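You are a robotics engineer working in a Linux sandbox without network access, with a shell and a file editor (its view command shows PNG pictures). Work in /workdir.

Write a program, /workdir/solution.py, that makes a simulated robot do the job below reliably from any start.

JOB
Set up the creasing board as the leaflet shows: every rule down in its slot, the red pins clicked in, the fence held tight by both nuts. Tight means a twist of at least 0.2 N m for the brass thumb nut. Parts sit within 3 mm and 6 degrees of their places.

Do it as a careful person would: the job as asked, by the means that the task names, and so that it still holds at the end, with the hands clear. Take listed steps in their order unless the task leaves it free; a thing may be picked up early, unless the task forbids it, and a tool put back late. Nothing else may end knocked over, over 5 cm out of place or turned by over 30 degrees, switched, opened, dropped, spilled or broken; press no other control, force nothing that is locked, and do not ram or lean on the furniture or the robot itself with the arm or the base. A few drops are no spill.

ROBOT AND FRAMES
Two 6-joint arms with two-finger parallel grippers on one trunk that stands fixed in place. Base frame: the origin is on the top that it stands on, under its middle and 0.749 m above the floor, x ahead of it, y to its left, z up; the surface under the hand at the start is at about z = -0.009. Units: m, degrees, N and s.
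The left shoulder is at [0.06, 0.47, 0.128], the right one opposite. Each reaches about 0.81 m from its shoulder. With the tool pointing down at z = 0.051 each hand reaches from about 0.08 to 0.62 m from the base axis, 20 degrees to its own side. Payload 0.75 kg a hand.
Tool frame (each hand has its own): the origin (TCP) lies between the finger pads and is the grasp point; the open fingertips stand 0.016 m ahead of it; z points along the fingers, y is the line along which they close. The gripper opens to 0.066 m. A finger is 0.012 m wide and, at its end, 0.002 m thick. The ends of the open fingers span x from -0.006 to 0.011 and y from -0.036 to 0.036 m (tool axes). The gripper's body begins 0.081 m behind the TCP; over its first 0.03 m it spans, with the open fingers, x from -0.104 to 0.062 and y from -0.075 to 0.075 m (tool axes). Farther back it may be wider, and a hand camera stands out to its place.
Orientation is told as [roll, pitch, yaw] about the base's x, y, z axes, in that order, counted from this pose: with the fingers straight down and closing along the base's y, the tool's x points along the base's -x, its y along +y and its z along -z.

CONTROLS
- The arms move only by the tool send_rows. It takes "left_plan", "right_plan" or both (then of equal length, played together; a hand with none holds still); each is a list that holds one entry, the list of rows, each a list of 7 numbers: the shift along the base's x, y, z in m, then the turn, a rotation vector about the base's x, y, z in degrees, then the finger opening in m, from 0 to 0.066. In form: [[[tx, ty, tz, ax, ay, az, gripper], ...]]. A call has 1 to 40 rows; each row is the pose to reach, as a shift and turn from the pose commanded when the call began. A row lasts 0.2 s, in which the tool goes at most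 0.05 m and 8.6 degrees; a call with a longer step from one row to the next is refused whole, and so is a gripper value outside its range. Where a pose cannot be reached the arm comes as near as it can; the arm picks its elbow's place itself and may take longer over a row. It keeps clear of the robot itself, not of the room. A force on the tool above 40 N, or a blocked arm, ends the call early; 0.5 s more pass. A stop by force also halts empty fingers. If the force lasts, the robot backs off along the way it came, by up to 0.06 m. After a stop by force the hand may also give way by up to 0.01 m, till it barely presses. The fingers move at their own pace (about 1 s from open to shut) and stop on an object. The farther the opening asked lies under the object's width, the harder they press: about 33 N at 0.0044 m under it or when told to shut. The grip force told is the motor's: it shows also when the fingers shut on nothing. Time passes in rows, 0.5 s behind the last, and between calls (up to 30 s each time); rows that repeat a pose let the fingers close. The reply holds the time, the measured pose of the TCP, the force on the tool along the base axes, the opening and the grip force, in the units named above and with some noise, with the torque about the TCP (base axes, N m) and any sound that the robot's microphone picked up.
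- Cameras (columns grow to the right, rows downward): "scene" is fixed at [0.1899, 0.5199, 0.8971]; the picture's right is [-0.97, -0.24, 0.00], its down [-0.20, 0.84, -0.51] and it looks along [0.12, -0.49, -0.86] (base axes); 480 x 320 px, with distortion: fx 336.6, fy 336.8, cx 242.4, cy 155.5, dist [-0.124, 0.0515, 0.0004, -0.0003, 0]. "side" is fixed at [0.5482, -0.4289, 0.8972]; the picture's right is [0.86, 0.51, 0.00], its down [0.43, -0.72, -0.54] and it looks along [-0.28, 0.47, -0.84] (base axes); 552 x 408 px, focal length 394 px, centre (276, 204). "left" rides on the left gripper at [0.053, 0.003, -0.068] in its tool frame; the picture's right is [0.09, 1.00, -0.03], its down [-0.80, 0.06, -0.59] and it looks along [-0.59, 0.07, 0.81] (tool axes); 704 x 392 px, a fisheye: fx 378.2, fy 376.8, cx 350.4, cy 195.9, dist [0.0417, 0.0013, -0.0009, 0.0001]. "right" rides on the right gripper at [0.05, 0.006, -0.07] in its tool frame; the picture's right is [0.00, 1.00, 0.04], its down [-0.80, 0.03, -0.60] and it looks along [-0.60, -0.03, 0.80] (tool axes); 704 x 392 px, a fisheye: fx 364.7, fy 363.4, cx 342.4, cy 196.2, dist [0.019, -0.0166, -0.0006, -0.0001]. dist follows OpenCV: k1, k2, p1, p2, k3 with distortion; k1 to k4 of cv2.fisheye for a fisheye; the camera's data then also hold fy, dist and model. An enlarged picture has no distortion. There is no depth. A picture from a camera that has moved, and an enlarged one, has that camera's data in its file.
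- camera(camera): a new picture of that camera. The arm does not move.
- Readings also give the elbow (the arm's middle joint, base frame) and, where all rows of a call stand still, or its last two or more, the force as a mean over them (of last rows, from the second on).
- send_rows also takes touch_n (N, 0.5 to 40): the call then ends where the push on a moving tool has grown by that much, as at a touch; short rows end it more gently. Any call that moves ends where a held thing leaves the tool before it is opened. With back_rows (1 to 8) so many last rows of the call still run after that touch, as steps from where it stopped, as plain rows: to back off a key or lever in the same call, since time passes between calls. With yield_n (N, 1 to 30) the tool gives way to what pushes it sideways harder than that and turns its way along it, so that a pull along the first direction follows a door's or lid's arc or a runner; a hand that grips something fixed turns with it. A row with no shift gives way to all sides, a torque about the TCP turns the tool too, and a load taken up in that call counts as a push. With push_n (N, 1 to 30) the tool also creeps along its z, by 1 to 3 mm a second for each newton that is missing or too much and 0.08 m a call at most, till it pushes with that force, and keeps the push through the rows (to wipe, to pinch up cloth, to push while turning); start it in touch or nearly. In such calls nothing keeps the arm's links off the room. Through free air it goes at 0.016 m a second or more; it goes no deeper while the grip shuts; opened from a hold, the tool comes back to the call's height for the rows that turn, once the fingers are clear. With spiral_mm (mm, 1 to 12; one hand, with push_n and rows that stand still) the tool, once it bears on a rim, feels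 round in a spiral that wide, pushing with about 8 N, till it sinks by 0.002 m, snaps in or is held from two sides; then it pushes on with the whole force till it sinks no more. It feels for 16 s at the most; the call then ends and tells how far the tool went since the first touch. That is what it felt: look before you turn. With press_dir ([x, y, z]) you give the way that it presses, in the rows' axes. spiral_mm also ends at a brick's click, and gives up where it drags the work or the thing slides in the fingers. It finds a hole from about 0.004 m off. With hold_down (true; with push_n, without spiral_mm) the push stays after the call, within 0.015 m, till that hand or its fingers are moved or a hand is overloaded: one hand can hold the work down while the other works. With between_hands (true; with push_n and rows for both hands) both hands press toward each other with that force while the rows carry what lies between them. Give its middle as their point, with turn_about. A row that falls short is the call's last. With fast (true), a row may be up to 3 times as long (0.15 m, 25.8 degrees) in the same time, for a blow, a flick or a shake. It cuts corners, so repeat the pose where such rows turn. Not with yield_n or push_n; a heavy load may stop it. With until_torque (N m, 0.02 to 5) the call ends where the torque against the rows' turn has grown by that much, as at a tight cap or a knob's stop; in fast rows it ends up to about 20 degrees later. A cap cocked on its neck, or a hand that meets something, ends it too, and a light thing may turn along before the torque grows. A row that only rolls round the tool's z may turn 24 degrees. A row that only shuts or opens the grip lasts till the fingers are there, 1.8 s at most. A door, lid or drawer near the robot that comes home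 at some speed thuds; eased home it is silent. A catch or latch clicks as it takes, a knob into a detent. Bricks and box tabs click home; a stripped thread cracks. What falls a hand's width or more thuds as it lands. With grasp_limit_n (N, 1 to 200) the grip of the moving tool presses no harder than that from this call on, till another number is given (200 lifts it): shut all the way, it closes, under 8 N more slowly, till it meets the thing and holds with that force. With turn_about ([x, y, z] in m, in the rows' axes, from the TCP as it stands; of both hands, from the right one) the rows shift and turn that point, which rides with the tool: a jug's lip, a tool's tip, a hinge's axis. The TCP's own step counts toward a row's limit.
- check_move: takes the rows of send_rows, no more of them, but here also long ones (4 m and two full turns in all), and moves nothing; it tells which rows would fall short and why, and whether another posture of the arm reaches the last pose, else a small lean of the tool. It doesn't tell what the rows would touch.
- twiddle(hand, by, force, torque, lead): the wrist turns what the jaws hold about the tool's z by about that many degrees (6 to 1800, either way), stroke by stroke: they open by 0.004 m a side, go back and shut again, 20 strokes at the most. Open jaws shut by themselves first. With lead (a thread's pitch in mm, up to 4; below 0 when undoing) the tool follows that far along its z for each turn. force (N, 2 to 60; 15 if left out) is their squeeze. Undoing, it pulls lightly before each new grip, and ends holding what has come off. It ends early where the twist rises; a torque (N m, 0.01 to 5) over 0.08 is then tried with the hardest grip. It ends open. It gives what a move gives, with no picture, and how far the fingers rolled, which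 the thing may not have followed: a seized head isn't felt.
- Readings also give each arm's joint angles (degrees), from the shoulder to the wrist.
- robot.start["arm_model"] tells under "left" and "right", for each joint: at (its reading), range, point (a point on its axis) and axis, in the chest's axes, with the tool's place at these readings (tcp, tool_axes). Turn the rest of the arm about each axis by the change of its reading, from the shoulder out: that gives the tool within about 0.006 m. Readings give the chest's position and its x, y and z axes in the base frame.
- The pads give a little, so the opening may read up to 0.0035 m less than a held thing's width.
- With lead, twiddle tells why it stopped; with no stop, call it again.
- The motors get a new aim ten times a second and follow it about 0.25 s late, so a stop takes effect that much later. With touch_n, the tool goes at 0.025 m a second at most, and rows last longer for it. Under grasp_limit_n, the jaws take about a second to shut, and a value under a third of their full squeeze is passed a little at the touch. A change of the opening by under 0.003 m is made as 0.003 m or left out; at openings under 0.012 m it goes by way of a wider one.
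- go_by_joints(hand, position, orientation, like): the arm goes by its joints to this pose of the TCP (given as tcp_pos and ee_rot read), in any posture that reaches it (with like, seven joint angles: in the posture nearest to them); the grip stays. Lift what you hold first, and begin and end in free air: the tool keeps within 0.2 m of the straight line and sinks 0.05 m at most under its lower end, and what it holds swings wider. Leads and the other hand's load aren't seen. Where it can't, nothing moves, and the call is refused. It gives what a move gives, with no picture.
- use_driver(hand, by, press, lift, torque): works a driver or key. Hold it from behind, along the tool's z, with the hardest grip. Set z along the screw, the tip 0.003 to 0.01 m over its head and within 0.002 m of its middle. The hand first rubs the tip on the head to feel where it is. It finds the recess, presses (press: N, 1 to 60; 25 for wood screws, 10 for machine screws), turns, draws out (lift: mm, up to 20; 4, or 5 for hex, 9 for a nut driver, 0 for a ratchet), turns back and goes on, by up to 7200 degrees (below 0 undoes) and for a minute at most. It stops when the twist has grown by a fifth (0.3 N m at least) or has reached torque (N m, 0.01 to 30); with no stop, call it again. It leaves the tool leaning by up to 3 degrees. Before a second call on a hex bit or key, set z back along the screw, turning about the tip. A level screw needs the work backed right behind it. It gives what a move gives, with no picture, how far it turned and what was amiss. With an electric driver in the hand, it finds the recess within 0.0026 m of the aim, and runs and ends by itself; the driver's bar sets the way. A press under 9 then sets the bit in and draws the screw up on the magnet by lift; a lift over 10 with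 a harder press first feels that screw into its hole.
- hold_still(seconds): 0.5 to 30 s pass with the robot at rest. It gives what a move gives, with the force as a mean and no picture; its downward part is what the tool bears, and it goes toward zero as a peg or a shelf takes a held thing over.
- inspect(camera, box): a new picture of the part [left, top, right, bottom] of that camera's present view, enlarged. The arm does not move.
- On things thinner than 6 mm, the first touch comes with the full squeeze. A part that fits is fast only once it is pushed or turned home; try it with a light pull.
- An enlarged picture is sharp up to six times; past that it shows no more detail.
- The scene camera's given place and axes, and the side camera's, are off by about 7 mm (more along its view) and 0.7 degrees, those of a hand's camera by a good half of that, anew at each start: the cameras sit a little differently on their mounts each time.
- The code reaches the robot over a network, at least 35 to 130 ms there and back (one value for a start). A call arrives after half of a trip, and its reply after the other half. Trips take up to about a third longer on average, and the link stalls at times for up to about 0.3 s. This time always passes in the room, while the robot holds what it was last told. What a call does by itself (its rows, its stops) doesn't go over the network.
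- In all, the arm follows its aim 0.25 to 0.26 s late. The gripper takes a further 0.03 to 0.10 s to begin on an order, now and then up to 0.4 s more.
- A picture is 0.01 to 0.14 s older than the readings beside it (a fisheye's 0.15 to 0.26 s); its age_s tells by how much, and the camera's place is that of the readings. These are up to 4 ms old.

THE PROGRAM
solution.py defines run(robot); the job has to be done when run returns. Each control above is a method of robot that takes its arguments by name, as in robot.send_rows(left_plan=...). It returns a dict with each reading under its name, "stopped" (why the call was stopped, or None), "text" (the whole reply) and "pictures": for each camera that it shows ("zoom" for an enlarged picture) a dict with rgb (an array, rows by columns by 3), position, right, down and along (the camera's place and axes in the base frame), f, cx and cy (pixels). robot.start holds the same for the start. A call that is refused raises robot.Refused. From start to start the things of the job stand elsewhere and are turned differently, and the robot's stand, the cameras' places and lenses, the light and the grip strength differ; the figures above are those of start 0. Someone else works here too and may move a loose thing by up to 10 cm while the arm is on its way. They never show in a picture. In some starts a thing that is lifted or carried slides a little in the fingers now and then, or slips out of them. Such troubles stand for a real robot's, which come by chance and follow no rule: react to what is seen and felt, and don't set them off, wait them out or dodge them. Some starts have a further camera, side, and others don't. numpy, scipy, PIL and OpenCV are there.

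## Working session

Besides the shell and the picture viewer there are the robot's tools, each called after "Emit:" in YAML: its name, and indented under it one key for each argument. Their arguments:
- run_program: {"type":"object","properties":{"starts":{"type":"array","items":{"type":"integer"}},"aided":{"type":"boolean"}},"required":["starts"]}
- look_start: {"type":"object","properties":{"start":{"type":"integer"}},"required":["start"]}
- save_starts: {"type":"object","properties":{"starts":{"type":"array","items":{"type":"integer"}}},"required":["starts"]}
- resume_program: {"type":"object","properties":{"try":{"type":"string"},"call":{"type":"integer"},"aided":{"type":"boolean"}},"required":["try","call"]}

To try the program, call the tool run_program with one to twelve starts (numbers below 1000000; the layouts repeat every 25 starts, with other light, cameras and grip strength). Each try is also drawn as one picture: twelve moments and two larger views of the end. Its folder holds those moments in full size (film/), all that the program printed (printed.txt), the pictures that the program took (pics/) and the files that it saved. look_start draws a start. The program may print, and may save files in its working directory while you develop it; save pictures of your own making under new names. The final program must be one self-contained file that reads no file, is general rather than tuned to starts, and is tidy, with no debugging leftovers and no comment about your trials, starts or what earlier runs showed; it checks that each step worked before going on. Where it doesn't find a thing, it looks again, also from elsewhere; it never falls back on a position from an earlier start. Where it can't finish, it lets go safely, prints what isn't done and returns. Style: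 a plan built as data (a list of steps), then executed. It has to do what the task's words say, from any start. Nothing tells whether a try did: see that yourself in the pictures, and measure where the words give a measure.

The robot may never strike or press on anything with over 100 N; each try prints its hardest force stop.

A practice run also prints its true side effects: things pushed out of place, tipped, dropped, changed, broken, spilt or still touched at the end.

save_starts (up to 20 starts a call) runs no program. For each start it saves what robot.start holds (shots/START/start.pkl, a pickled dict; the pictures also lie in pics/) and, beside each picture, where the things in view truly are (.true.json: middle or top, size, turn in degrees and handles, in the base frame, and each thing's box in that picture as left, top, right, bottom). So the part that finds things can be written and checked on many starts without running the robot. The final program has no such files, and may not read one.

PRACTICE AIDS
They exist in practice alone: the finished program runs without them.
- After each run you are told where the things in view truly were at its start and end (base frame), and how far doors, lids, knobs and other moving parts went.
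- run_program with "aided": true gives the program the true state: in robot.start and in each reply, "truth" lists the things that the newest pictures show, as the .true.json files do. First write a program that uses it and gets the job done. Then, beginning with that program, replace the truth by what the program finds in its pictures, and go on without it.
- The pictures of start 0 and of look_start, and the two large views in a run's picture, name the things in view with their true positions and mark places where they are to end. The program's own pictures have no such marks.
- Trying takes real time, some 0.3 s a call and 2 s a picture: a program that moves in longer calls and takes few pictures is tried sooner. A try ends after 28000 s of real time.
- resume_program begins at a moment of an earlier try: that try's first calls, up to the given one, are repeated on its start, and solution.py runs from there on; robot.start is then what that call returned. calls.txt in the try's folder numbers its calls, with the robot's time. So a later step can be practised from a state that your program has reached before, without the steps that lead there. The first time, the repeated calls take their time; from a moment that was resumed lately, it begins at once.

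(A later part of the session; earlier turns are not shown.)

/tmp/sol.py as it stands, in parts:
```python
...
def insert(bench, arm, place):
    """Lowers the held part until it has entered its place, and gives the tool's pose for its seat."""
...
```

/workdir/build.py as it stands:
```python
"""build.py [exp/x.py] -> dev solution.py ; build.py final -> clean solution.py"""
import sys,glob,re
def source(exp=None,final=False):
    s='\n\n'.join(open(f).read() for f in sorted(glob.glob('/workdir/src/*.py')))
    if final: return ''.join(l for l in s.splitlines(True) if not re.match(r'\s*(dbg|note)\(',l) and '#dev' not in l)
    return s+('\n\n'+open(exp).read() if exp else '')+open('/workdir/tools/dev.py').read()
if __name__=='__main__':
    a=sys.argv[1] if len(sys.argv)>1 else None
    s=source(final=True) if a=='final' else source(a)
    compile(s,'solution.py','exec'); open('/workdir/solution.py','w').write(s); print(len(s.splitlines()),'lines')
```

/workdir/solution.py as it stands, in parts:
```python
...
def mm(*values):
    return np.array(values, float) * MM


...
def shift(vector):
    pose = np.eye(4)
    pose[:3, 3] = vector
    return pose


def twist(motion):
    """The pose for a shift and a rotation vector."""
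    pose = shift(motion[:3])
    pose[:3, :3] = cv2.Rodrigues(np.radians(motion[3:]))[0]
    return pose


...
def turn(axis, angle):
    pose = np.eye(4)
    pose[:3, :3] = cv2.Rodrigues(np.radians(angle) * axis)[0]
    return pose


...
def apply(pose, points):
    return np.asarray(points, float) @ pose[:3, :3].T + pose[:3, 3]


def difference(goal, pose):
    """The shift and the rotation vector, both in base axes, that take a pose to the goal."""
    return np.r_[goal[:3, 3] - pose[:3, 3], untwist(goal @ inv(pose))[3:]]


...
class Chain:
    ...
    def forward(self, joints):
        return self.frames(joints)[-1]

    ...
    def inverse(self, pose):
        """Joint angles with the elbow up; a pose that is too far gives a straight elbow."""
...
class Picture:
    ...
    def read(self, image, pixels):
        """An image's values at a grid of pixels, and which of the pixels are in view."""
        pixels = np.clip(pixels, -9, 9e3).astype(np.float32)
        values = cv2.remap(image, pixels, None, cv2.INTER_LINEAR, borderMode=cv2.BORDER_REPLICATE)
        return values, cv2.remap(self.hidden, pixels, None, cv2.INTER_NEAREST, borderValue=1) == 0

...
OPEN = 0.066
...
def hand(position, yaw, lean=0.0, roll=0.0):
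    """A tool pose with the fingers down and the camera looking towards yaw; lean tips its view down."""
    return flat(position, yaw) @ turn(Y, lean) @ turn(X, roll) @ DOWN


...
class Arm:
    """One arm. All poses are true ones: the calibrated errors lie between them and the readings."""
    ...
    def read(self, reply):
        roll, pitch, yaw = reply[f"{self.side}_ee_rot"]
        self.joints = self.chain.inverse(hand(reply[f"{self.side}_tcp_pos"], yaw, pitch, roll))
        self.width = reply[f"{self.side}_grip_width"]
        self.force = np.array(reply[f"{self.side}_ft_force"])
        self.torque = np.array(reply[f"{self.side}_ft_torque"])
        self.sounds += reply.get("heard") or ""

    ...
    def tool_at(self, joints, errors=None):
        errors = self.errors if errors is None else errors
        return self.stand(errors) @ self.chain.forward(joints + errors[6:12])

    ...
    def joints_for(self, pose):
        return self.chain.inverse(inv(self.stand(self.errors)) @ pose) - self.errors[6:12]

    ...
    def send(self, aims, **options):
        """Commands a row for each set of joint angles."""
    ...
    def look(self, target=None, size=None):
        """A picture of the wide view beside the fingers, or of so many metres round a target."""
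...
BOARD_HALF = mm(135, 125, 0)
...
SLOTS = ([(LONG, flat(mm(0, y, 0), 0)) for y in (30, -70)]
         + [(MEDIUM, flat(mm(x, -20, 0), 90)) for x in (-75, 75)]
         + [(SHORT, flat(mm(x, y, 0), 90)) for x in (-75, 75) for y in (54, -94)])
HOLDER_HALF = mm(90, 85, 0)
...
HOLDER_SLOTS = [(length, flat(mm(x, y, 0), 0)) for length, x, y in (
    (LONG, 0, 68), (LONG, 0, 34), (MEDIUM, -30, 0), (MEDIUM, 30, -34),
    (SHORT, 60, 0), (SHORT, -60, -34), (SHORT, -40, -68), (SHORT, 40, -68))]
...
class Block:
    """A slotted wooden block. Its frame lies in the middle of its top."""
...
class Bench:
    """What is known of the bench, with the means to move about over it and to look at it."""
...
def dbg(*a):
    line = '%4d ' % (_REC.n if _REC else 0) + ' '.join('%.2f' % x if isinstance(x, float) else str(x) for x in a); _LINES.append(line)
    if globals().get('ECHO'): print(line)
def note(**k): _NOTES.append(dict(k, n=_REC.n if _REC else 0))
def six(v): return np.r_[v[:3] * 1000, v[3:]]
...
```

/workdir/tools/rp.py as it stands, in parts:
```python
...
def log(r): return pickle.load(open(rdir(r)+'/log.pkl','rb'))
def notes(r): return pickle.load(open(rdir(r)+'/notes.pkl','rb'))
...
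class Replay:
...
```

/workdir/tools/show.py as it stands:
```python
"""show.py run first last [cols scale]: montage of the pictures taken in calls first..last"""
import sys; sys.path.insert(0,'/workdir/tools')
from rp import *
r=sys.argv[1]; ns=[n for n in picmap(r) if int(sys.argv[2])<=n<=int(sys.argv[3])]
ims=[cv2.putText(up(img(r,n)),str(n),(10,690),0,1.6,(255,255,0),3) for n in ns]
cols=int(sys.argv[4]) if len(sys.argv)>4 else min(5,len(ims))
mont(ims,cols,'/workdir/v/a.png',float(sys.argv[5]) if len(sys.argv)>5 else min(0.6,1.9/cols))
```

View /workdir/v/a.png

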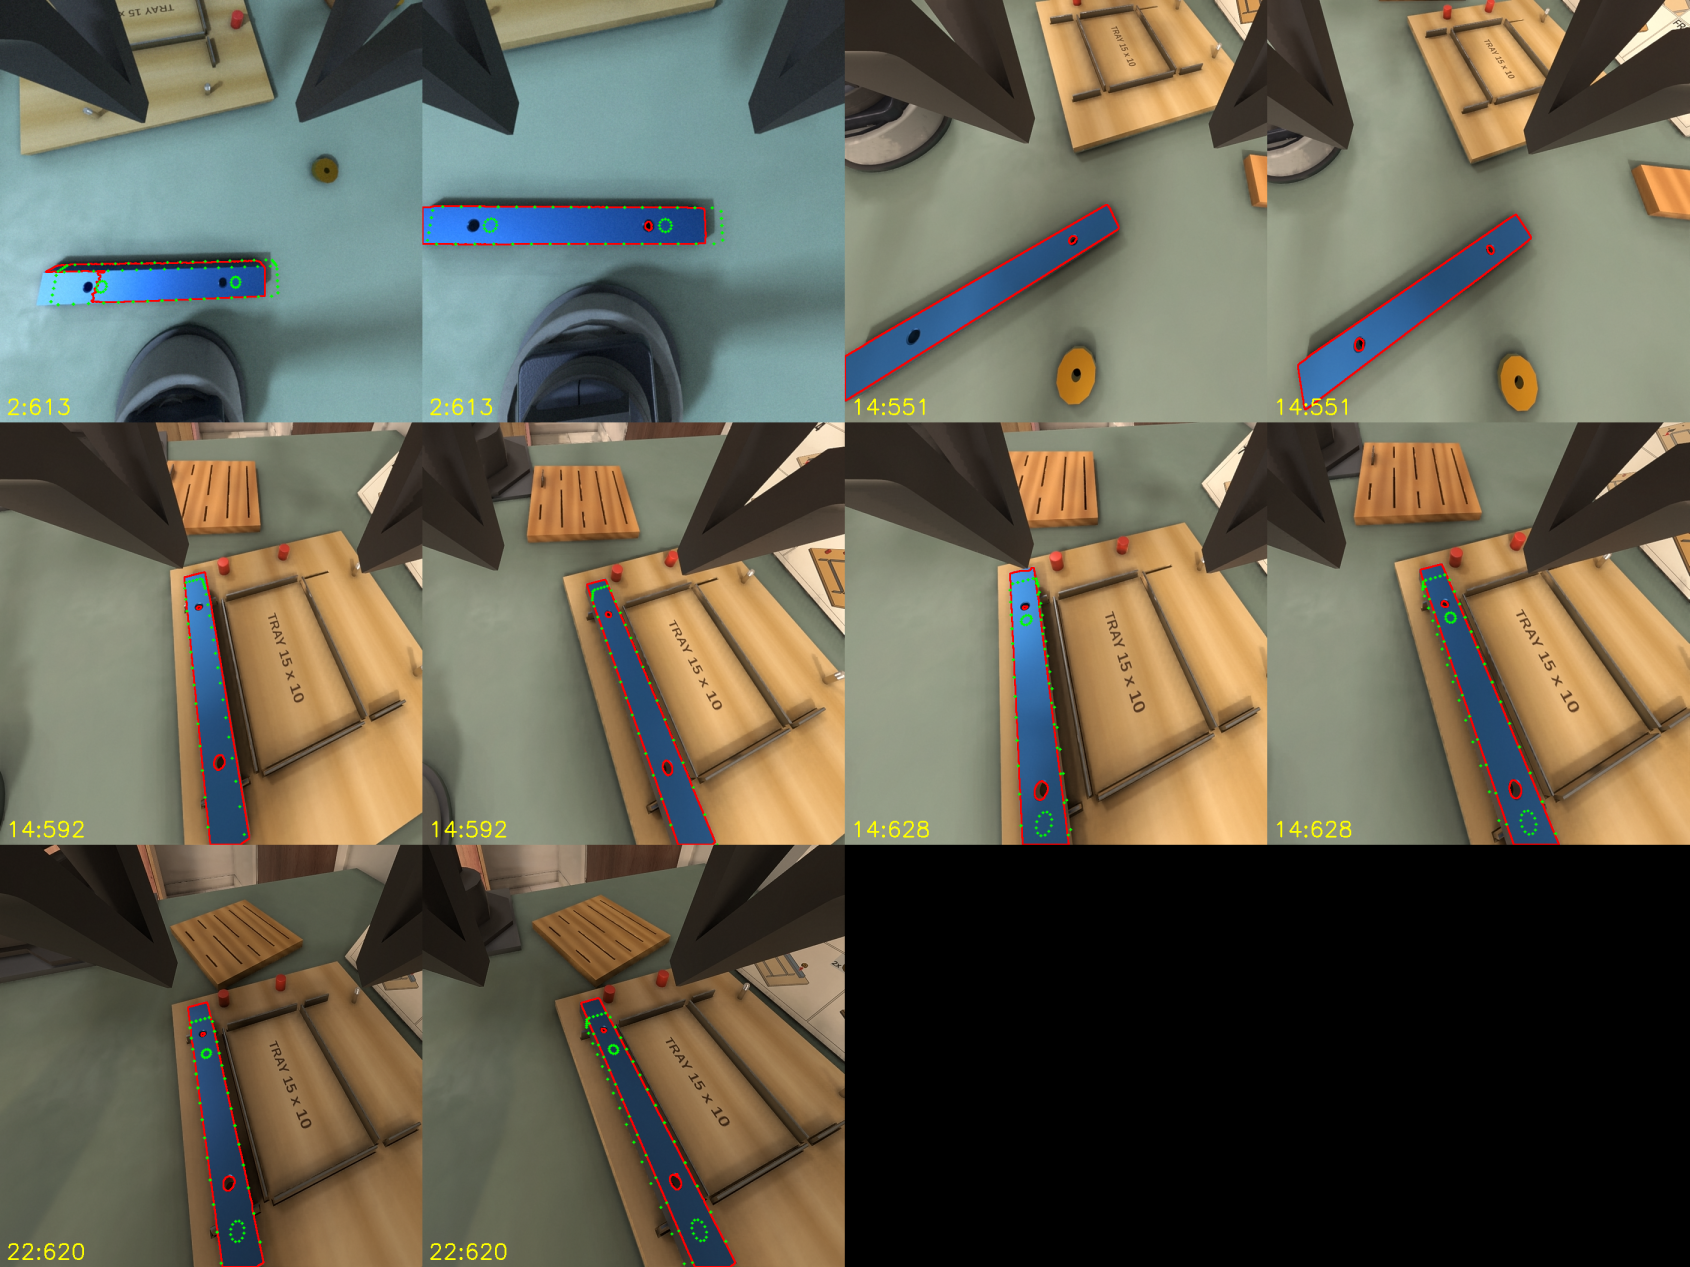

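```bash
cd /workdir && for s in 0 5 13 14; do echo == $s; awk '/STEP thumb nut/{f=1} f' runs/020_start$s/dbg.txt | grep -E "STEP|INSERT|stroke|stopped \[|TROUBLE|STOP|examine|tighten" | awk '/tighten/{t=t" "$NF"|"; gsub(/[\[\]]/,""); z=z" "$(NF-1); lag=lag" "sprintf("%.1f",$3-$4); next} z{print "    tz:"z; print "    lag:"lag; z=""; lag=""} {print}' | cut -c1-140; done
```

```text
== 0
 686 STEP thumb nut 1 of 2 0
 718 INSERT thumb nut 5.89
 719 stroke -175 [ 0.03 -0.29  7.1 ] [-0.13  0.2   0.03] [3.3 2.4 2.5]
 726    STOP stopped in row 21 (right hand): the torque grew by the amount asked; the commanded pose is now the measured one
 726 stopped [ 0.31  1.26  1.41 -2.5   0.77 45.5 ] [ 0.03 -0.3  -0.02]
    tz: 0.01 0.08 0.06 0.02 0.05 0.05 0.07 0.02 0.07 0.05 0.05 0.01 0.06 0.06
    lag: 0.5 0.7 0.5 0.6 0.7 0.1 0.4 0.3 0.2 0.4 0.5 0.2 0.3 0.4
 749 examine thumb nut 137 0.96 [  0.11  -0.     4.75   0.2    0.07 -11.8 ]
 749 STEP thumb nut 2 of 2 0
 782 INSERT thumb nut 0.09
 801    STOP stopped in row 5 (left hand): the held thing left the tool; the commanded pose is now the measured one
 801 TROUBLE the left arm: stopped in row 5 (left hand): the held thing left the tool; the commanded pose is now the measured one
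 806 STEP thumb nut 2 of 2 1
 844 INSERT thumb nut 3.37
 845 stroke -90 [-0.81 -0.93  7.23] [-0.09 -0.21  0.08] [-3.7  2.4  2.4]
 851 stroke -150 [1.8  3.36 3.52] [-0.3  -0.19  0.07] [-7.7  9.4  0.8]
 857    STOP stopped in row 3 (left hand): the torque grew by the amount asked; the commanded pose is now the measured one
 857 stopped [-2.45 -0.79 -2.39 -0.05  0.86 58.83] [-0.07 -0.15 -0.09]
    tz: 0.08 0.11 0.13 0.13 0.06 0.08 0.09 0.12 0.08 0.06 0.05 0.09 0.08 0.11
    lag: 1.0 1.0 0.9 1.0 0.8 0.9 0.9 1.0 1.0 1.0 0.7 0.9 0.7 0.4
 880 examine thumb nut 107 0.75 [-0.11 -0.09  1.54  0.17 -0.17  2.21]
== 5
 654 STEP thumb nut 1 of 2 0
 686 INSERT thumb nut 6.38
 687 stroke -175 [-0.1   0.23  4.83] [ 0.08  0.24 -0.02] [1.2 0.6 0.5]
 695 stroke -330 [0.   0.81 6.91] [-0.21  0.13  0.06] [ 1.3  0.  12.4]
 703 stroke -330 [-1.46  0.64  3.11] [-0.08  0.09  0.07] [  4.6   6.7 -12.2]
 711 stroke -330 [-1.57  0.28  5.14] [-0.23  0.32  0.05] [-2.5 -4.  11.3]
 719 stroke -330 [-3.09  0.07  0.71] [ 0.03  0.15 -0.02] [ 8.1 10.7 -8.7]
 727 stroke -330 [-4.11 -2.73  0.76] [-0.12  0.16  0.12] [-0.1 -1.2  8.9]
 734    STOP stopped in row 8 (right hand): the torque grew by the amount asked; the commanded pose is now the measured one
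 734 stopped [-5.86  0.6   0.8   0.31  0.74 94.62] [ 0.28 -0.14 -0.1 ]
    tz: 0.06 0.05 0.06 0.03 0. 0.1 0.03 0.04 0.02 0.11 0.1 0.02 0.12 0.04
    lag: 0.8 1.0 0.7 0.9 0.6 0.9 0.8 0.7 0.3 0.9 0.3 0.4 0.3 0.2
 757 examine thumb nut 128 0.88 [ 0.43  0.28  0.44 -0.36 -0.01  8.83]
 757 STEP thumb nut 2 of 2 0
 790 INSERT thumb nut 5.93
 791 stroke -160 [-0.38 -0.57  5.28] [-0.27 -0.24  0.15] [3.5 7.4 3.2]
 798 TROUBLE the fingers did not get the thumb nut
 803 STEP thumb nut 2 of 2 1
 822    STOP stopped in row 6 (left hand): the held thing left the tool; the commanded pose is now the measured one
 822 TROUBLE the left arm: stopped in row 6 (left hand): the held thing left the tool; the commanded pose is now the measured one
== 13
 593 STEP thumb nut 1 of 2 0
 631 INSERT thumb nut 6.71
 632 stroke -160 [0.41 1.1  5.33] [-0.28  0.06  0.04] [-1.7 -5.7 -7.5]
 639 stroke -330 [0.23 0.62 5.15] [-0.29  0.06  0.02] [-1.4 -2.4 -0.1]
 646    STOP stopped in row 25 (right hand): the torque grew by the amount asked; the commanded pose is now the measured one
 646 stopped [ 1.01 -0.98  5.38 -0.93  0.18 40.1 ] [-0.25  0.    0.  ]
    tz: 0.02 0.07 0.05 0.07 0.06 0.07 0.06 0.07 0.11 0.09 0.09 0.07 0.09 0.1
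    lag: 0.9 0.7 0.6 1.1 1.1 0.9 0.8 0.7 0.6 0.7 0.7 0.6 0.6 0.6
 671 examine thumb nut 138 0.93 [  0.05  -0.25   4.02  -0.43  -0.17 -16.05]
 671 STEP thumb nut 2 of 2 0
 706 INSERT thumb nut -0.09
 740 INSERT thumb nut 6.25
 741 stroke -160 [-0.02  0.54  5.67] [-0.16  0.03  0.1 ] [-2.2  9.7  3.8]
 749 stroke -330 [0.17 0.35 5.06] [0.09 0.15 0.05] [-0.2  2.9  0.8]
 757 stroke -330 [1.33 0.43 3.99] [-0.02 -0.07  0.1 ] [ 2.3 -5.4 -3.4]
 765 stroke -330 [0.49 1.28 2.97] [-0.29 -0.04  0.1 ] [ 1.3 -5.2 -4.8]
 773 stroke -330 [-1.46  7.38  0.01] [ 0.42 -0.09  0.04] [-2.1  7.   5.3]
 781 stroke -330 [1.3 2.9 2.1] [ 0.23 -0.06  0.  ] [-0.9 -0.5  4.7]
 789 stroke -330 [0.15 4.41 0.28] [-0.2   0.24  0.09] [ 0.9 -3.1 -0.6]
 796    STOP stopped in row 22 (left hand): the held thing left the tool; the commanded pose is now the measured one
 796 stopped [-16.12   9.41  -5.14   5.7    2.84  52.48] [-0.24 -0.01  0.07]
    tz: -0.03 0.04 0.05 0.06 0.04 -0.09 0.05 -0.02 0.09 -0.06 0.06 0. 0.06 0.04
    lag: 0.5 0.2 0.5 0.2 0.3 0.2 0.1 -0.2 -0.2 -0.2 -0.2 -0.3 -0.4 -0.6
 819 examine thumb nut 122 0.84 [-0.01 -0.08 -0.46 -0.03  0.51 10.54]
== 14
 773 STEP thumb nut 1 of 2 0
 806 INSERT thumb nut 6.36
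 807 stroke -105 [0.34 0.7  4.19] [ 0.19 -0.24  0.08] [-11.6 -18.9  -5.6]
 813 stroke -180 [0.17 0.56 5.13] [-0.16  0.13 -0.01] [0.9 2.7 3.7]
 818 stroke -180 [0.24 0.52 4.26] [ 0.3  -0.25  0.07] [-11.8 -18.8  -0.8]
 823 stroke -185 [ 1.26 -0.17  4.47] [ 0.01 -0.01  0.08] [-11.7 -16.8  -0.5]
 828 stroke -180 [0.04 0.67 4.24] [ 0.17 -0.13  0.08] [-13.7 -20.   -0.2]
 833 stroke -185 [0.03 0.67 4.13] [-0.05  0.01  0.08] [-11.5 -17.7   0. ]
 838 stroke -185 [0.23 0.77 4.33] [ 0.27 -0.33  0.07] [-13.7 -19.8  -0.2]
 843 stroke -190 [-0.15  0.98  3.44] [ 0.22 -0.04  0.09] [ -7.6 -12.    1.4]
 849 stroke -190 [0.01 0.81 1.49] [ 0.26 -0.07  0.11] [-10.4 -17.9   0.9]
 855 stroke -180 [-0.98  1.57  1.28] [ 0.28 -0.19  0.07] [-13.5 -18.5   0.4]
 861 stroke -180 [ 0.11  0.28 -0.96] [ 0.32 -0.08  0.14] [ -8.5 -13.2  -0.4]
 867 stroke -185 [-1.14  1.69 -1.72] [ 0.26 -0.37  0.08] [-10.1 -17.9  -1.5]
 873 stroke -185 [-7.44  6.53 -1.04] [ 0.23 -0.14  0.15] [ -9.7 -10.7  -2.7]
 879    STOP stopped in row 19 (right hand): the held thing left the tool; the commanded pose is now the measured one
 879 stopped [  3.36  -1.96   0.27  -0.77  -0.74 -26.96] [-0.2   0.1  -0.03]
    tz: -0.01 0.04 0.01 0.07 -0.03 0.03 0.05 0.02 0. 0.01 0.03 0.01 0.04 0.02
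    lag: 0.1 0.2 0.1 0.2 0.2 0.3 0.2 0.0 0.4 0.2 0.0 0.1 0.2 0.2
 904 examine thumb nut 107 0.73 [-0.25  0.43 -1.19  0.67  0.42  0.39]
 904 STEP thumb nut 2 of 2 0
 936 INSERT thumb nut 0.34
 969 INSERT thumb nut 9.70
 983 INSERT thumb nut 5.95
 984 stroke -180 [ 0.46 -0.39 10.34] [0.36 0.17 0.05] [ 0.  -0.9 13.1]
 992 stroke -330 [-0.39  0.63  3.75] [0.11 0.13 0.08] [ 7.3 -8.7  0.5]
 999    STOP stopped in row 3 (left hand): the torque grew by the amount asked; the commanded pose is now the measured one
 999 stopped [ -1.66   2.75  -4.51  -0.07  -0.23 151.26] [-0.34 -0.06 -0.03]
    tz: 0.07 0.09 0.01 0.02 0.02 0.04 0.09 0.06 0.08 0.01 0.02 0.09 0.09 0.02
    lag: 0.9 0.7 0.5 0.6 0.4 0.6 0.7 0.3 0.8 0.4 0.3 0.6 0.7 0.4
1022 examine thumb nut 141 0.97 [ 0.32  0.21  4.04  0.28 -0.42  3.97]
```

```bash
cd /workdir && cat runs/020_start13/printed.txt | tail -5; sed -n '/ 757 stroke/,/ 797 /p' runs/020_start13/dbg.txt | cut -c1-160; grep -E "^ (8[0-9][0-9]) (track|redis)" runs/020_start13/dbg.txt; echo;  sed -n '/ 855 stroke/,/ 880 /p' runs/020_start14/dbg.txt | cut -c1-160; cat > /tmp/a.py <<'E'
import sys; sys.path.insert(0,'/workdir/tools')
from rp import *
L=log('020_start13')
for n in range(735,len(L)):
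    t=L[n][2].get('truth')
    if t: print(n,[(x['name'][:10],[v for k,v in x.items() if k in('middle','top','pos','position','center','turn_deg','yaw_deg','turn')]) for x in t if 'board' in x['name'] or 'nut' in x['name']])
print(L[0][2]['truth'][0])
E
python3 /tmp/a.py | cut -c1-260
```

```text
 757 stroke -330 [1.33 0.43 3.99] [-0.02 -0.07  0.1 ] [ 2.3 -5.4 -3.4]
 761 nut 0.99 [ 1.38  1.04 -0.17  0.05 -0.11  0.91]
 763 close 25.20 [-0.63 -0.05 -0.4  -0.08  0.04  0.31]
 765 stroke -330 [0.49 1.28 2.97] [-0.29 -0.04  0.1 ] [ 1.3 -5.2 -4.8]
 769 nut 1.00 [ 0.39  0.05 -0.13  0.05 -0.08  0.03]
 771 close 25.20 [ 4.5  -0.32 -2.38  0.25  0.65  0.07]
 773 stroke -330 [-1.46  7.38  0.01] [ 0.42 -0.09  0.04] [-2.1  7.   5.3]
 777 nut 0.97 [-3.75 -1.98  2.04  0.03 -0.16  0.58]
 779 close 25.20 [-0.89  0.19  1.43 -0.09 -0.27  0.29]
 781 stroke -330 [1.3 2.9 2.1] [ 0.23 -0.06  0.  ] [-0.9 -0.5  4.7]
 785 nut 1.00 [ 1.03  0.64 -0.93  0.01 -0.1   0.6 ]
 787 close 25.20 [ 0.67  0.01 -0.06  0.01  0.31  0.6 ]
 789 stroke -330 [0.15 4.41 0.28] [-0.2   0.24  0.09] [ 0.9 -3.1 -0.6]
 793 nut 0.97 [-0.62 -0.47  0.1   0.01 -0.06  0.63]
 795 close 25.20 [ 0.25  0.05 -0.58  0.01  0.21  0.05]
 796    ! {'stopped in row 22 (left hand)': 'the held thing left the tool; the commanded pose is now the measured one'}
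 796    STOP stopped in row 22 (left hand): the held thing left the tool; the commanded pose is now the measured one
 796 stopped [-16.12   9.41  -5.14   5.7    2.84  52.48] [-0.24 -0.01  0.07]
 797 tighten -44.54 -45.01 [ 0.06 -0.03 -0.03] 0.00
 815 track board 60 1.00 [ 0.32  1.73  0.04 -0.01  0.   -0.74]

 855 stroke -180 [-0.98  1.57  1.28] [ 0.28 -0.19  0.07] [-13.5 -18.5   0.4]
 858 nut 0.99 [-1.98 -0.13  0.19  0.06 -0.05  0.98]
 860 close 25.30 [-0.14 -0.19 -2.02  0.6  -0.04 -0.16]
 861 stroke -180 [ 0.11  0.28 -0.96] [ 0.32 -0.08  0.14] [ -8.5 -13.2  -0.4]
 864 nut 0.97 [-0.51 -0.41  2.03  0.07 -0.13  1.6 ]
 866 close 25.30 [-2.17 -0.01 -1.76  0.28 -0.3  -0.05]
 867 stroke -185 [-1.14  1.69 -1.72] [ 0.26 -0.37  0.08] [-10.1 -17.9  -1.5]
 870 nut 0.97 [-2.33 -0.08  2.28  0.05 -0.03  7.41]
 872 close 25.30 [-2.9  -0.22 -1.75  0.16 -0.18  0.25]
 873 stroke -185 [-7.44  6.53 -1.04] [ 0.23 -0.14  0.15] [ -9.7 -10.7  -2.7]
 876 nut 0.05 [ 0.55  0.95  0.08 -0.    0.01 -0.06]
 878 close 25.90 [-7.08  0.41 -1.38 -0.19 -0.32 -0.35]
 879    ! {'stopped in row 19 (right hand)': 'the held thing left the tool; the commanded pose is now the measured one'}
 879    STOP stopped in row 19 (right hand): the held thing left the tool; the commanded pose is now the measured one
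 879 stopped [  3.36  -1.96   0.27  -0.77  -0.74 -26.96] [-0.2   0.1  -0.03]
 880 tighten 22.44 22.36 [ 0.08  0.07 -0.01] 0.00
735 [('creasing b', []), ('brass thum', []), ('brass thum', []), ('green coco', [])]
736 [('creasing b', []), ('brass thum', []), ('brass thum', []), ('green coco', [])]
737 [('creasing b', []), ('brass thum', []), ('brass thum', []), ('green coco', [])]
738 [('creasing b', []), ('brass thum', []), ('brass thum', []), ('green coco', [])]
739 [('creasing b', []), ('brass thum', []), ('brass thum', []), ('green coco', [])]
740 [('creasing b', []), ('brass thum', []), ('brass thum', []), ('green coco', [])]
741 [('creasing b', []), ('brass thum', []), ('brass thum', []), ('green coco', [])]
742 [('creasing b', []), ('brass thum', []), ('brass thum', []), ('green coco', [])]
743 [('creasing b', []), ('brass thum', []), ('brass thum', []), ('green coco', [])]
744 [('creasing b', []), ('brass thum', []), ('brass thum', []), ('green coco', [])]
745 [('creasing b', []), ('brass thum', []), ('brass thum', []), ('green coco', [])]
746 [('creasing b', []), ('brass thum', []), ('brass thum', []), ('green coco', [])]
747 [('creasing b', []), ('brass thum', []), ('brass thum', []), ('green coco', [])]
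748 [('creasing b', []), ('brass thum', []), ('brass thum', []), ('green coco', [])]
749 [('creasing b', []), ('brass thum', []), ('brass thum', []), ('green coco', [])]
750 [('creasing b', []), ('brass thum', []), ('brass thum', []), ('green coco', [])]
751 [('creasing b', []), ('brass thum', []), ('brass thum', []), ('green coco', [])]
752 [('creasing b', []), ('brass thum', []), ('brass thum', []), ('green coco', [])]
753 [('creasing b', []), ('brass thum', []), ('brass thum', []), ('green coco', [])]
754 [('creasing b', []), ('brass thum', []), ('brass thum', []), ('green coco', [])]
755 [('creasing b', []), ('brass thum', []), ('brass thum', []), ('green coco', [])]
756 [('creasing b', []), ('brass thum', []), ('brass thum', []), ('green coco', [])]
757 [('creasing b', []), ('brass thum', []), ('brass thum', []), ('green coco', [])]
758 [('creasing b', []), ('brass thum', []), ('brass thum', []), ('green coco', [])]
759 [('creasing b', []), ('brass thum', []), ('brass thum', []), ('green coco', [])]
760 [('creasing b', []), ('brass thum', []), ('brass thum', []), ('green coco', [])]
761 [('creasing b', []), ('brass thum', []), ('brass thum', []), ('green coco', [])]
762 [('creasing b', []), ('brass thum', []), ('brass thum', []), ('green coco', [])]
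763 [('creasing b', []), ('brass thum', []), ('brass thum', []), ('green coco', [])]
764 [('creasing b', []), ('brass thum', []), ('brass thum', []), ('green coco', [])]
765 [('creasing b', []), ('brass thum', []), ('brass thum', []), ('green coco', [])]
766 [('creasing b', []), ('brass thum', []), ('brass thum', []), ('green coco', [])]
767 [('creasing b', []), ('brass thum', []), ('brass thum', []), ('green coco', [])]
768 [('creasing b', []), ('brass thum', []), ('brass thum', []), ('green coco', [])]
769 [('creasing b', []), ('brass thum', []), ('brass thum', []), ('green coco', [])]
770 [('creasing b', []), ('brass thum', []), ('brass thum', []), ('green coco', [])]
771 [('creasing b', []), ('brass thum', []), ('brass thum', []), ('green coco', [])]
772 [('creasing b', []), ('brass thum', []), ('brass thum', []), ('green coco', [])]
773 [('creasing b', []), ('brass thum', []), ('brass thum', []), ('green coco', [])]
774 [('creasing b', []), ('brass thum', []), ('brass thum', []), ('green coco', [])]
775 [('creasing b', []), ('brass thum', []), ('brass thum', []), ('green coco', [])]
776 [('creasing b', []), ('brass thum', []), ('brass thum', []), ('green coco', [])]
777 [('creasing b', []), ('brass thum', []), ('brass thum', []), ('green coco', [])]
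778 [('creasing b', []), ('brass thum', []), ('brass thum', []), ('green coco', [])]
779 [('creasing b', []), ('brass thum', []), ('brass thum', []), ('green coco', [])]
780 [('creasing b', []), ('brass thum', []), ('brass thum', []), ('green coco', [])]
781 [('creasing b', []), ('brass thum', []), ('brass thum', []), ('green coco', [])]
782 [('creasing b', []), ('brass thum', []), ('brass thum', []), ('green coco', [])]
783 [('creasing b', []), ('brass thum', []), ('brass thum', []), ('green coco', [])]
784 [('creasing b', []), ('brass thum', []), ('brass thum', []), ('green coco', [])]
785 [('creasing b', []), ('brass thum', []), ('brass thum', []), ('green coco', [])]
786 [('creasing b', []), ('brass thum', []), ('brass thum', []), ('green coco', [])]
787 [('creasing b', []), ('brass thum', []), ('brass thum', []), ('green coco', [])]
788 [('creasing b', []), ('brass thum', []), ('brass thum', []), ('green coco', [])]
789 [('creasing b', []), ('brass thum', []), ('brass thum', []), ('green coco', [])]
790 [('creasing b', []), ('brass thum', []), ('brass thum', []), ('green coco', [])]
791 [('creasing b', []), ('brass thum', []), ('brass thum', []), ('green coco', [])]
792 [('creasing b', []), ('brass thum', []), ('brass thum', []), ('green coco', [])]
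793 [('creasing b', []), ('brass thum', []), ('brass thum', []), ('green coco', [])]
794 [('creasing b', []), ('brass thum', []), ('brass thum', []), ('green coco', [])]
795 [('creasing b', []), ('brass thum', []), ('brass thum', []), ('green coco', [])]
796 [('creasing b', []), ('brass thum', []), ('brass thum', []), ('green coco', [])]
797 [('creasing b', []), ('brass thum', []), ('brass thum', []), ('green coco', [])]
798 [('creasing b', []), ('brass thum', []), ('brass thum', []), ('green coco', [])]
799 [('creasing b', []), ('brass thum', []), ('brass thum', []), ('green coco', [])]
800 [('creasing b', []), ('brass thum', []), ('brass thum', []), ('green coco', [])]
801 [('creasing b', []), ('brass thum', []), ('brass thum', []), ('green coco', [])]
802 [('creasing b', []), ('brass thum', []), ('brass thum', []), ('green coco', [])]
803 [('creasing b', []), ('brass thum', []), ('brass thum', []), ('green coco', [])]
804 [('creasing b', []), ('brass thum', []), ('brass thum', []), ('green coco', [])]
805 [('creasing b', []), ('brass thum', []), ('brass thum', []), ('green coco', [])]
806 [('creasing b', []), ('brass thum', []), ('brass thum', []), ('green coco', [])]
807 [('creasing b', []), ('brass thum', []), ('brass thum', []), ('green coco', [])]
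808 [('creasing b', []), ('brass thum', []), ('brass thum', []), ('green coco', [])]
809 [('creasing b', []), ('brass thum', []), ('brass thum', []), ('green coco', [])]
810 [('creasing b', []), ('brass thum', []), ('brass thum', []), ('green coco', [])]
811 [('creasing b', []), ('brass thum', []), ('brass thum', []), ('green coco', [])]
812 [('creasing b', []), ('brass thum', []), ('brass thum', []), ('green coco', [])]
813 [('creasing b', []), ('brass thum', []), ('brass thum', []), ('green coco', [])]
814 [('creasing b', []), ('brass thum', []), ('brass thum', []), ('green coco', [])]
815 [('creasing b', []), ('brass thum', []), ('brass thum', []), ('green coco', [])]
816 [('creasing b', []), ('brass thum', []), ('brass thum', []), ('green coco', [])]
817 [('creasing b', []), ('brass thum', []), ('brass thum', []), ('green coco', [])]
818 [('creasing b', []), ('brass thum', []), ('brass thum', []), ('green coco', [])]
819 [('creasing b', []), ('brass thum', []), ('brass thum', []), ('green coco', [])]
820 [('creasing b', []), ('brass thum', []), ('brass thum', []), ('green coco', [])]
821 [('creasing b', []), ('brass thum', []), ('brass thum', []), ('green coco', [])]
{'name': 'creasing board', 'centre': [0.259, 0.124, 0.014], 'size': [0.27, 0.25, 0.045], 'yaw': 99.0, 'tilt': 0, 'foot_top_z': [-0.008, 0.037]}
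```

```bash
cd /workdir && python3 tools/show.py 020_start13 745 819 5 0.5
```

```text
(no output)
```

View /workdir/v/a.png

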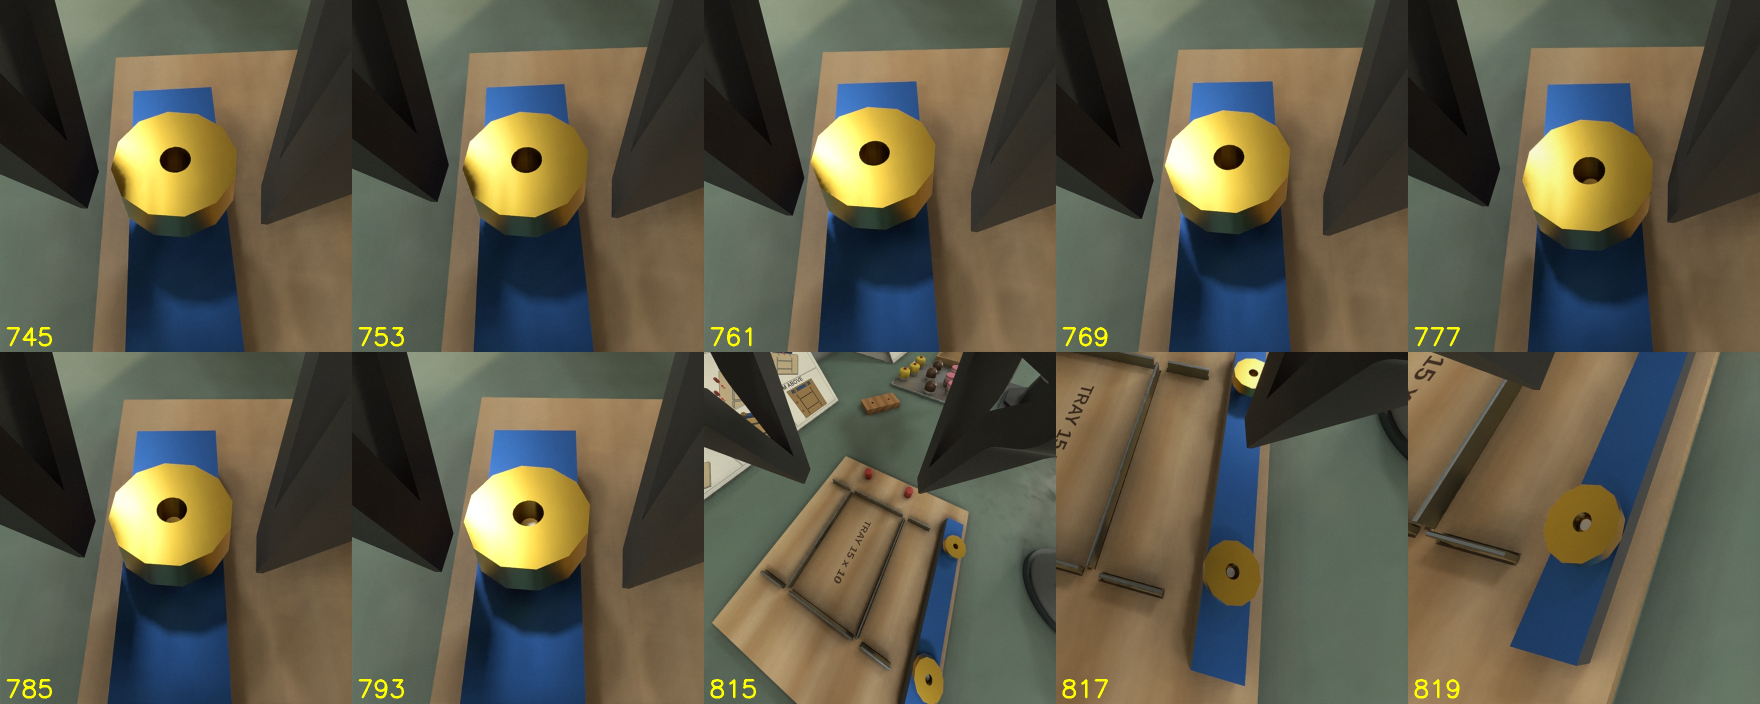

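```bash
cd /workdir && cat > tools/tru.py <<'E'
"""tru.py run first last word..: true poses at the pictures"""
import sys; sys.path.insert(0,'/workdir/tools')
from rp import *
r=sys.argv[1]; L=log(r); last=None
for n in range(int(sys.argv[2]),min(len(L),int(sys.argv[3])+1)):
    t=L[n][2].get('truth')
    if t and L[n][2].get('pictures'):
        s=' '.join(f"{x['name'][:9]}{[round(v*1000) for v in x['centre']]} y{x.get('yaw')} t{x.get('tilt')}" for x in t if any(w in x['name'] for w in sys.argv[4:]))
        if s!=last: print(n,s)
        last=s
E
python3 tools/tru.py 020_start13 735 830 board thumb; python3 tools/tru.py 020_start14 800 910 board thumb; python3 - <<'E'
import pickle
L=pickle.load(open('/workdir/runs/020_start13/log.pkl','rb'))
print(L[796][2]['text']); print([t for t in L[819][2]['truth'] if 'thumb' in t['name']])
E
```

```text
745 creasing [259, 124, 14] y99.0 t0 brass thu[149, 168, 40] y44.0 t0 brass thu[168, 49, 39] y68.0 t0
753 creasing [259, 124, 14] y99.0 t0 brass thu[149, 168, 39] y75.0 t0 brass thu[168, 49, 39] y68.0 t0
761 creasing [259, 125, 14] y98.0 t0 brass thu[149, 170, 38] y105.0 t0 brass thu[167, 51, 39] y67.0 t0
769 creasing [259, 125, 14] y98.0 t0 brass thu[149, 170, 37] y136.0 t0 brass thu[167, 51, 39] y67.0 t0
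777 creasing [259, 126, 14] y98.0 t0 brass thu[150, 172, 37] y166.0 t0 brass thu[167, 53, 39] y67.0 t0
785 creasing [259, 126, 14] y98.0 t0 brass thu[150, 172, 36] y-163.0 t0 brass thu[167, 53, 39] y67.0 t0
793 creasing [259, 126, 14] y98.0 t0 brass thu[150, 172, 35] y-133.0 t0 brass thu[167, 53, 39] y67.0 t0
815 creasing [260, 126, 14] y98.0 t0 brass thu[150, 171, 35] y-177.0 t0 brass thu[167, 52, 39] y67.0 t0
876 creasing [303, 46, 15] y-88.0 t0 brass thu[128, -316, 0] y53.0 t0 brass thu[407, -11, 36] y-103.0 t0 creasing [592, 58, 126] y-94.0 t0
898 creasing [291, 32, 15] y-94.0 t0 brass thu[128, -316, 0] y53.0 t0 brass thu[388, -35, 36] y-109.0 t0
902 creasing [291, 32, 15] y-94.0 t0 brass thu[128, -316, 0] y53.0 t0 brass thu[388, -35, 36] y-109.0 t0 creasing [592, 58, 126] y-94.0 t0
906 creasing [291, 32, 15] y-94.0 t0 brass thu[128, -316, 0] y53.0 t0 brass thu[388, -35, 36] y-109.0 t0
clock: 1227.5
left_tcp_pos: [0.1287, 0.1795, 0.0435]
left_ee_rot: [-0.8, 2.8, -26.5]
left_ft_force: [-0.8, 3.2, -0.6]
left_ft_torque: [-0.24, -0.01, 0.07]
left_grip_width: 0.0
left_gripper_force: 25.1
left_joint angles: [74.9, 1.2, 0.0, 126.6, 3.3, 53.6, 46.4]
left_elbow: [0.077, 0.407, 0.4268]
right_tcp_pos: [0.2695, -0.4005, 0.279]
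right_ee_rot: [0.4, 5.4, 20.2]
right_ft_force: [0.9, 0.1, 1.1]
right_ft_torque: [-0.09, -0.01, -0.04]
right_grip_width: 0.066
right_gripper_force: 0.0
right_joint angles: [18.2, -21.8, 0.0, 102.4, 0.2, 104.9, -2.0]
right_elbow: [0.0059, -0.488, 0.429]
left joints allow a turn about the tool's z of: [220.0, -120.0]
chest position: [-0.0001, 0.0001, 0.1279]
chest axes: [[1.0, 0.0, 0.0], [0.0, 1.0, 0.0], [0.0, 0.0, 1.0]]
stopped in row 22 (left hand): the held thing left the tool; the commanded pose is now the measured one
[{'name': 'brass thumb nut', 'centre': [0.15, 0.171, 0.035], 'size': [0.027, 0.027, 0.014], 'yaw': -177.0, 'tilt': 0, 'foot_top_z': [0.028, 0.042]}, {'name': 'brass thumb nut', 'centre': [0.167, 0.052, 0.039], 'size': [0.027, 0.027, 0.014], 'yaw': 67.0, 'tilt': 0, 'foot_top_z': [0.032, 0.046]}]
```

```bash
cd /workdir && ls -t exp | head; ls tools; head -30 exp/$(ls -t exp | head -1); grep -l "errors" exp/* tools/*
```

```text
fn.py
pfn.py
close.py
rule.py
desc.py
cal.py
survey.py
am.py
base.py
bfit.py
cam.py
dev.py
jj.py
m.py
rp.py
show.py
tr.py
tru.py
def lift(p,h): return shift(h*Z)@p
def back(p,h): return p@shift(-h*Z)
def best(a,poses):
    ok=[p for p in poses if a.reaches(p) and a.reaches(lift(p,.04))]
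    return min(ok,key=lambda p:abs(a.joints_for(p)[5])+10*(180-tilt(p))) if ok else None
def nut_edges(eye):
    top=prism(13.5,7,7,12)[::2]
    return np.vstack([segment(a,b,-unit((a+b)*[1,1,0]),3) for a,b in zip(top,np.roll(top,-1,0))]+[ring(mm(0,0,7),3.3*MM,1,16)])
def go(a,P,**k):
    z=max(a.pose[2,3],P[2,3],0.10); a.move(*[q for q in(lift(a.pose,z-a.pose[2,3]),lift(P,z-P[2,3])) if a.reaches(q)],P,**k)
def stereo(a,kind,P):
    ps=[]; d=0.11 if kind is not FENCE else 0.2
    for k in(-1,1):
        go(a,hand(P,heading(P-a.chain.shoulder))@shift([-0.03,k*0.04,-d]),opening=OPEN); ps.append(a.look(P,kind.radius+0.04))
    return pose_from_stereo(ps,kind,P),ps
def pick(a,G,w):
    go(a,lift(G,0.05),opening=w); a.move(lift(G,0.018),pace=0.012); a.creep(G); P0=a.pose; a.grip(0); dbg('grip',a.width*1000,six(difference(a.pose,P0))); P=a.pose
    a.move(lift(G,0.015),lift(G,0.08),pace=0.015); return P
def reboard(a,B,kind,held):
    p=a.look(); p.hide(apply(a.pose@held,kind.points),8)
    f=fit_edges([p],woodiness,board_edges,B,spread(3,.3,.05,1),(10,6,4,2.5)); dbg('board',f.matched,f.support,six(difference(f.pose,B))); return f.pose
def do_fence(R,B,P):
    go(R,hand(P,heading(P-R.chain.shoulder),-10)@shift([-0.03,0,-0.18])); p=R.look(P,0.16); t=[t for t in R.robot.log[-1][2]['truth'] if 'bar' in t['name']][0]
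    f=fit_part([p],FENCE,flat([*t['centre'][:2],B[2,3]-0.009],t['yaw']),spread(8,.3,.1,3),0.012); T=f.pose; dbg('fence',f.support)
    G=best(R,[T@hand(mm(0,0,9),y)@shift(-PAD_MIDDLE*X) for y in(0,180)]); held=inv(pick(R,G,0.04))@T
    S=best(R,[B@flat(mm(0,102,9),y)@inv(held) for y in(0,180)]); go(R,lift(S,0.06))
    p=R.look(); f=fit_part([p],FENCE,R.pose@held,spread(1.5,.5,.5,1)); dbg('in hand',f.support,six(untwist(inv(R.pose@held)@f.pose))); h2=inv(R.pose)@f.pose
    B2=reboard(R,B,FENCE,held); S=B2@inv(B)@S@held@inv(h2)
    R.move(lift(S,0.045),pace=0.012); R.creep(lift(S,-0.002)); R.look(); R.move(R.pose,free=False); R.grip(0.04); R.move(lift(S,0.02),lift(S,0.06),pace=0.012); R.look()
def do_nut(R,B,P,stud):
tools/rp.py
```

```bash
cd /workdir && cat > tools/resume.py <<'E'
"""resume.py exp/x.py run call : builds a dev solution.py whose resumed(robot) gives a Bench as it was at that call"""
import sys; sys.path.insert(0,'/workdir/tools')
from rp import *
import base64
exp,r,call=sys.argv[1],sys.argv[2],int(sys.argv[3])
L=log(r); N=[n for n in notes(r) if n['n']<=call]
A={h:Arm(Replay(r),h) for h in('left','right')}; C={h:a.chain.forward(a.aim) for h,a in A.items()}; O={h:OPEN for h in A}; K={h:False for h in A}
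for name,k,rep in L[1:call+1]:
    if 'left_tcp_pos' not in rep: continue
    for h,a in A.items():
        a.read(rep)
        if name=='go_by_joints' and k['hand']==h: o=k['orientation']; C[h]=hand(k['position'],o[2],o[1],o[0]); K[h]=True
        elif name=='send_rows' and h+'_plan' in k:
            row=k[h+'_plan'][0][-1]; P=twist(np.r_[0,0,0,row[3:6]])@C[h]; P[:3,3]=C[h][:3,3]+row[:3]; O[h]=row[6]; K[h]=False
            C[h]=a.chain.forward(a.joints) if rep['stopped'] else P
c=[n for n in N if 'errors' in n][-1]
start=dict(L[0][2]); start['pictures']={n:{a:b for a,b in p.items() if a!='rgb'} for n,p in start['pictures'].items()}; start.pop('truth',0)
def last(key,default=None): return ([n[key] for n in N if key in n] or [default])[-1]
S=dict(start=start,errors=c['errors'],board=last('board'),holder=last('holder'),table=c['board'][2,3]-0.018,foot=last('foot'),aims=[A[h].chain.inverse(C[h]) for h in A],openings=list(O.values()),parked=list(K.values()),stiction=last('stiction'))
pre=f'''
import pickle as _p, base64 as _b
_S=_p.loads(_b.b64decode({base64.b64encode(pickle.dumps(S))!r}))
def resumed(robot):
    now=robot.start; robot.start=_S['start']; robot.log[0]=('start',{{}},_S['start']); bench=Bench(robot)
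    if 'left_tcp_pos' not in now: now=robot.hold_still(seconds=0.5)
    for i,a in enumerate(bench.arms):
        a.errors=_S['errors'][i]; a.aim=_S['aims'][i]; a.opening=_S['openings'][i]; a.parked=_S['parked'][i]; a.finger_margin=3; a.read(now)
        if _S['stiction'] is not None: a.stiction=_S['stiction'][i]
    bench.board=Block("board",BOARD_HALF,SLOTS,board_edges,_S['board']); bench.holder=Block("rule holder",HOLDER_HALF,HOLDER_SLOTS,holder_edges,_S['holder'])
    bench.table=_S['table']; bench.leaflet_foot=_S['foot']
    note(errors=_S['errors'],board=_S['board'],foot=_S['foot'],stiction=_S['stiction'])
    return bench
'''
open('/tmp/exp_resumed.py','w').write(pre+open(exp).read())
s=source('/tmp/exp_resumed.py'); compile(s,'solution.py','exec'); open('/workdir/solution.py','w').write(s); print('ok',len(s.splitlines()))
E
cat > exp/tight.py <<'E'
def experiment(robot):
    bench=resumed(robot)
    arm=[a for a in bench.arms if not a.parked][0]
    P0=arm.pose; C=arm.tool_at(arm.aim); c=apply(C,mm(0,0,10.5))
    for k in range(1,45):
        G=shift(c)@turn(Z,-3*k)@shift(-c)@C
        try: arm.send([arm.joints_for(G)])
        except Stopped: break
        dbg('t',3*k,'lag',arm.aim-arm.joints,'pose',six(difference(arm.pose,P0)),arm.torque,arm.force,arm.width*1000,robot.log[-1][2][arm.side+'_gripper_force'])
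        if k%6==0: arm.look(c,0.06)
E
python3 tools/resume.py exp/tight.py 020_start13 795
```

```text
ok 1638
```

Emit:
resume_program:
  try: "020_start13"
  call: 795
  aided: true

```text
start 13: the program ran to its end; ended at 1253 s after 44 calls; force stops 0; side effects: none; picture: runs/021_start13/film.png
truly, at the start (base frame, m): creasing board middle [0.259, 0.124, 0.014], turned 99.0 degrees; long creasing rule middle [0.388, 0.46, 0.011], turned 105.0 degrees; long creasing rule middle [0.355, 0.451, 0.011], turned 105.0 degrees; medium creasing rule middle [0.315, 0.471, 0.011], turned 105.0 degrees; medium creasing rule middle [0.298, 0.404, 0.011], turned 105.0 degrees; short creasing rule middle [0.338, 0.384, 0.011], turned 105.0 degrees; short creasing rule middle [0.274, 0.491, 0.011], turned 105.0 degrees; short creasing rule middle [0.246, 0.463, 0.011], turned 105.0 degrees; short creasing rule middle [0.267, 0.385, 0.011], turned 105.0 degrees; blue fence bar middle [0.331, -0.048, 0.001], turned 15.0 degrees; red side pin middle [0.434, -0.127, -0.001], turned 19.0 degrees; brass thumb nut middle [0.294, -0.129, -0.001], turned -151.0 degrees; red side pin middle [0.458, -0.042, -0.001], turned 111.0 degrees; brass thumb nut middle [0.226, -0.262, -0.001], turned -27.0 degrees; pin holder middle [0.455, -0.193, 0.001], turned -30.0 degrees; slotted rule holder middle [0.322, 0.442, 0.0], turned -75.0 degrees
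truly, at the end (base frame, m): creasing board middle [0.26, 0.126, 0.014], turned 98.0 degrees; long creasing rule middle [0.33, 0.136, 0.01], turned 98.0 degrees; long creasing rule middle [0.231, 0.122, 0.01], turned 98.0 degrees; medium creasing rule middle [0.291, 0.054, 0.01], turned -172.0 degrees; medium creasing rule middle [0.269, 0.203, 0.01], turned -172.0 degrees; short creasing rule middle [0.364, 0.065, 0.01], turned -172.0 degrees; short creasing rule middle [0.217, 0.044, 0.01], turned -172.0 degrees; short creasing rule middle [0.343, 0.213, 0.01], turned -172.0 degrees; short creasing rule middle [0.196, 0.192, 0.01], turned -172.0 degrees; blue fence bar middle [0.159, 0.111, 0.019], turned 98.0 degrees; red side pin middle [0.336, 0.02, 0.015], turned -163.0 degrees; brass thumb nut middle [0.151, 0.171, 0.035], turned 178.0 degrees; red side pin middle [0.257, 0.009, 0.015], turned -158.0 degrees; brass thumb nut middle [0.168, 0.052, 0.039], turned 67.0 degrees; green coconut cake middle [0.27, -0.427, 0.016], turned 95.0 degrees; pink layer cake middle [0.312, -0.373, 0.015], turned 78.0 degrees
```

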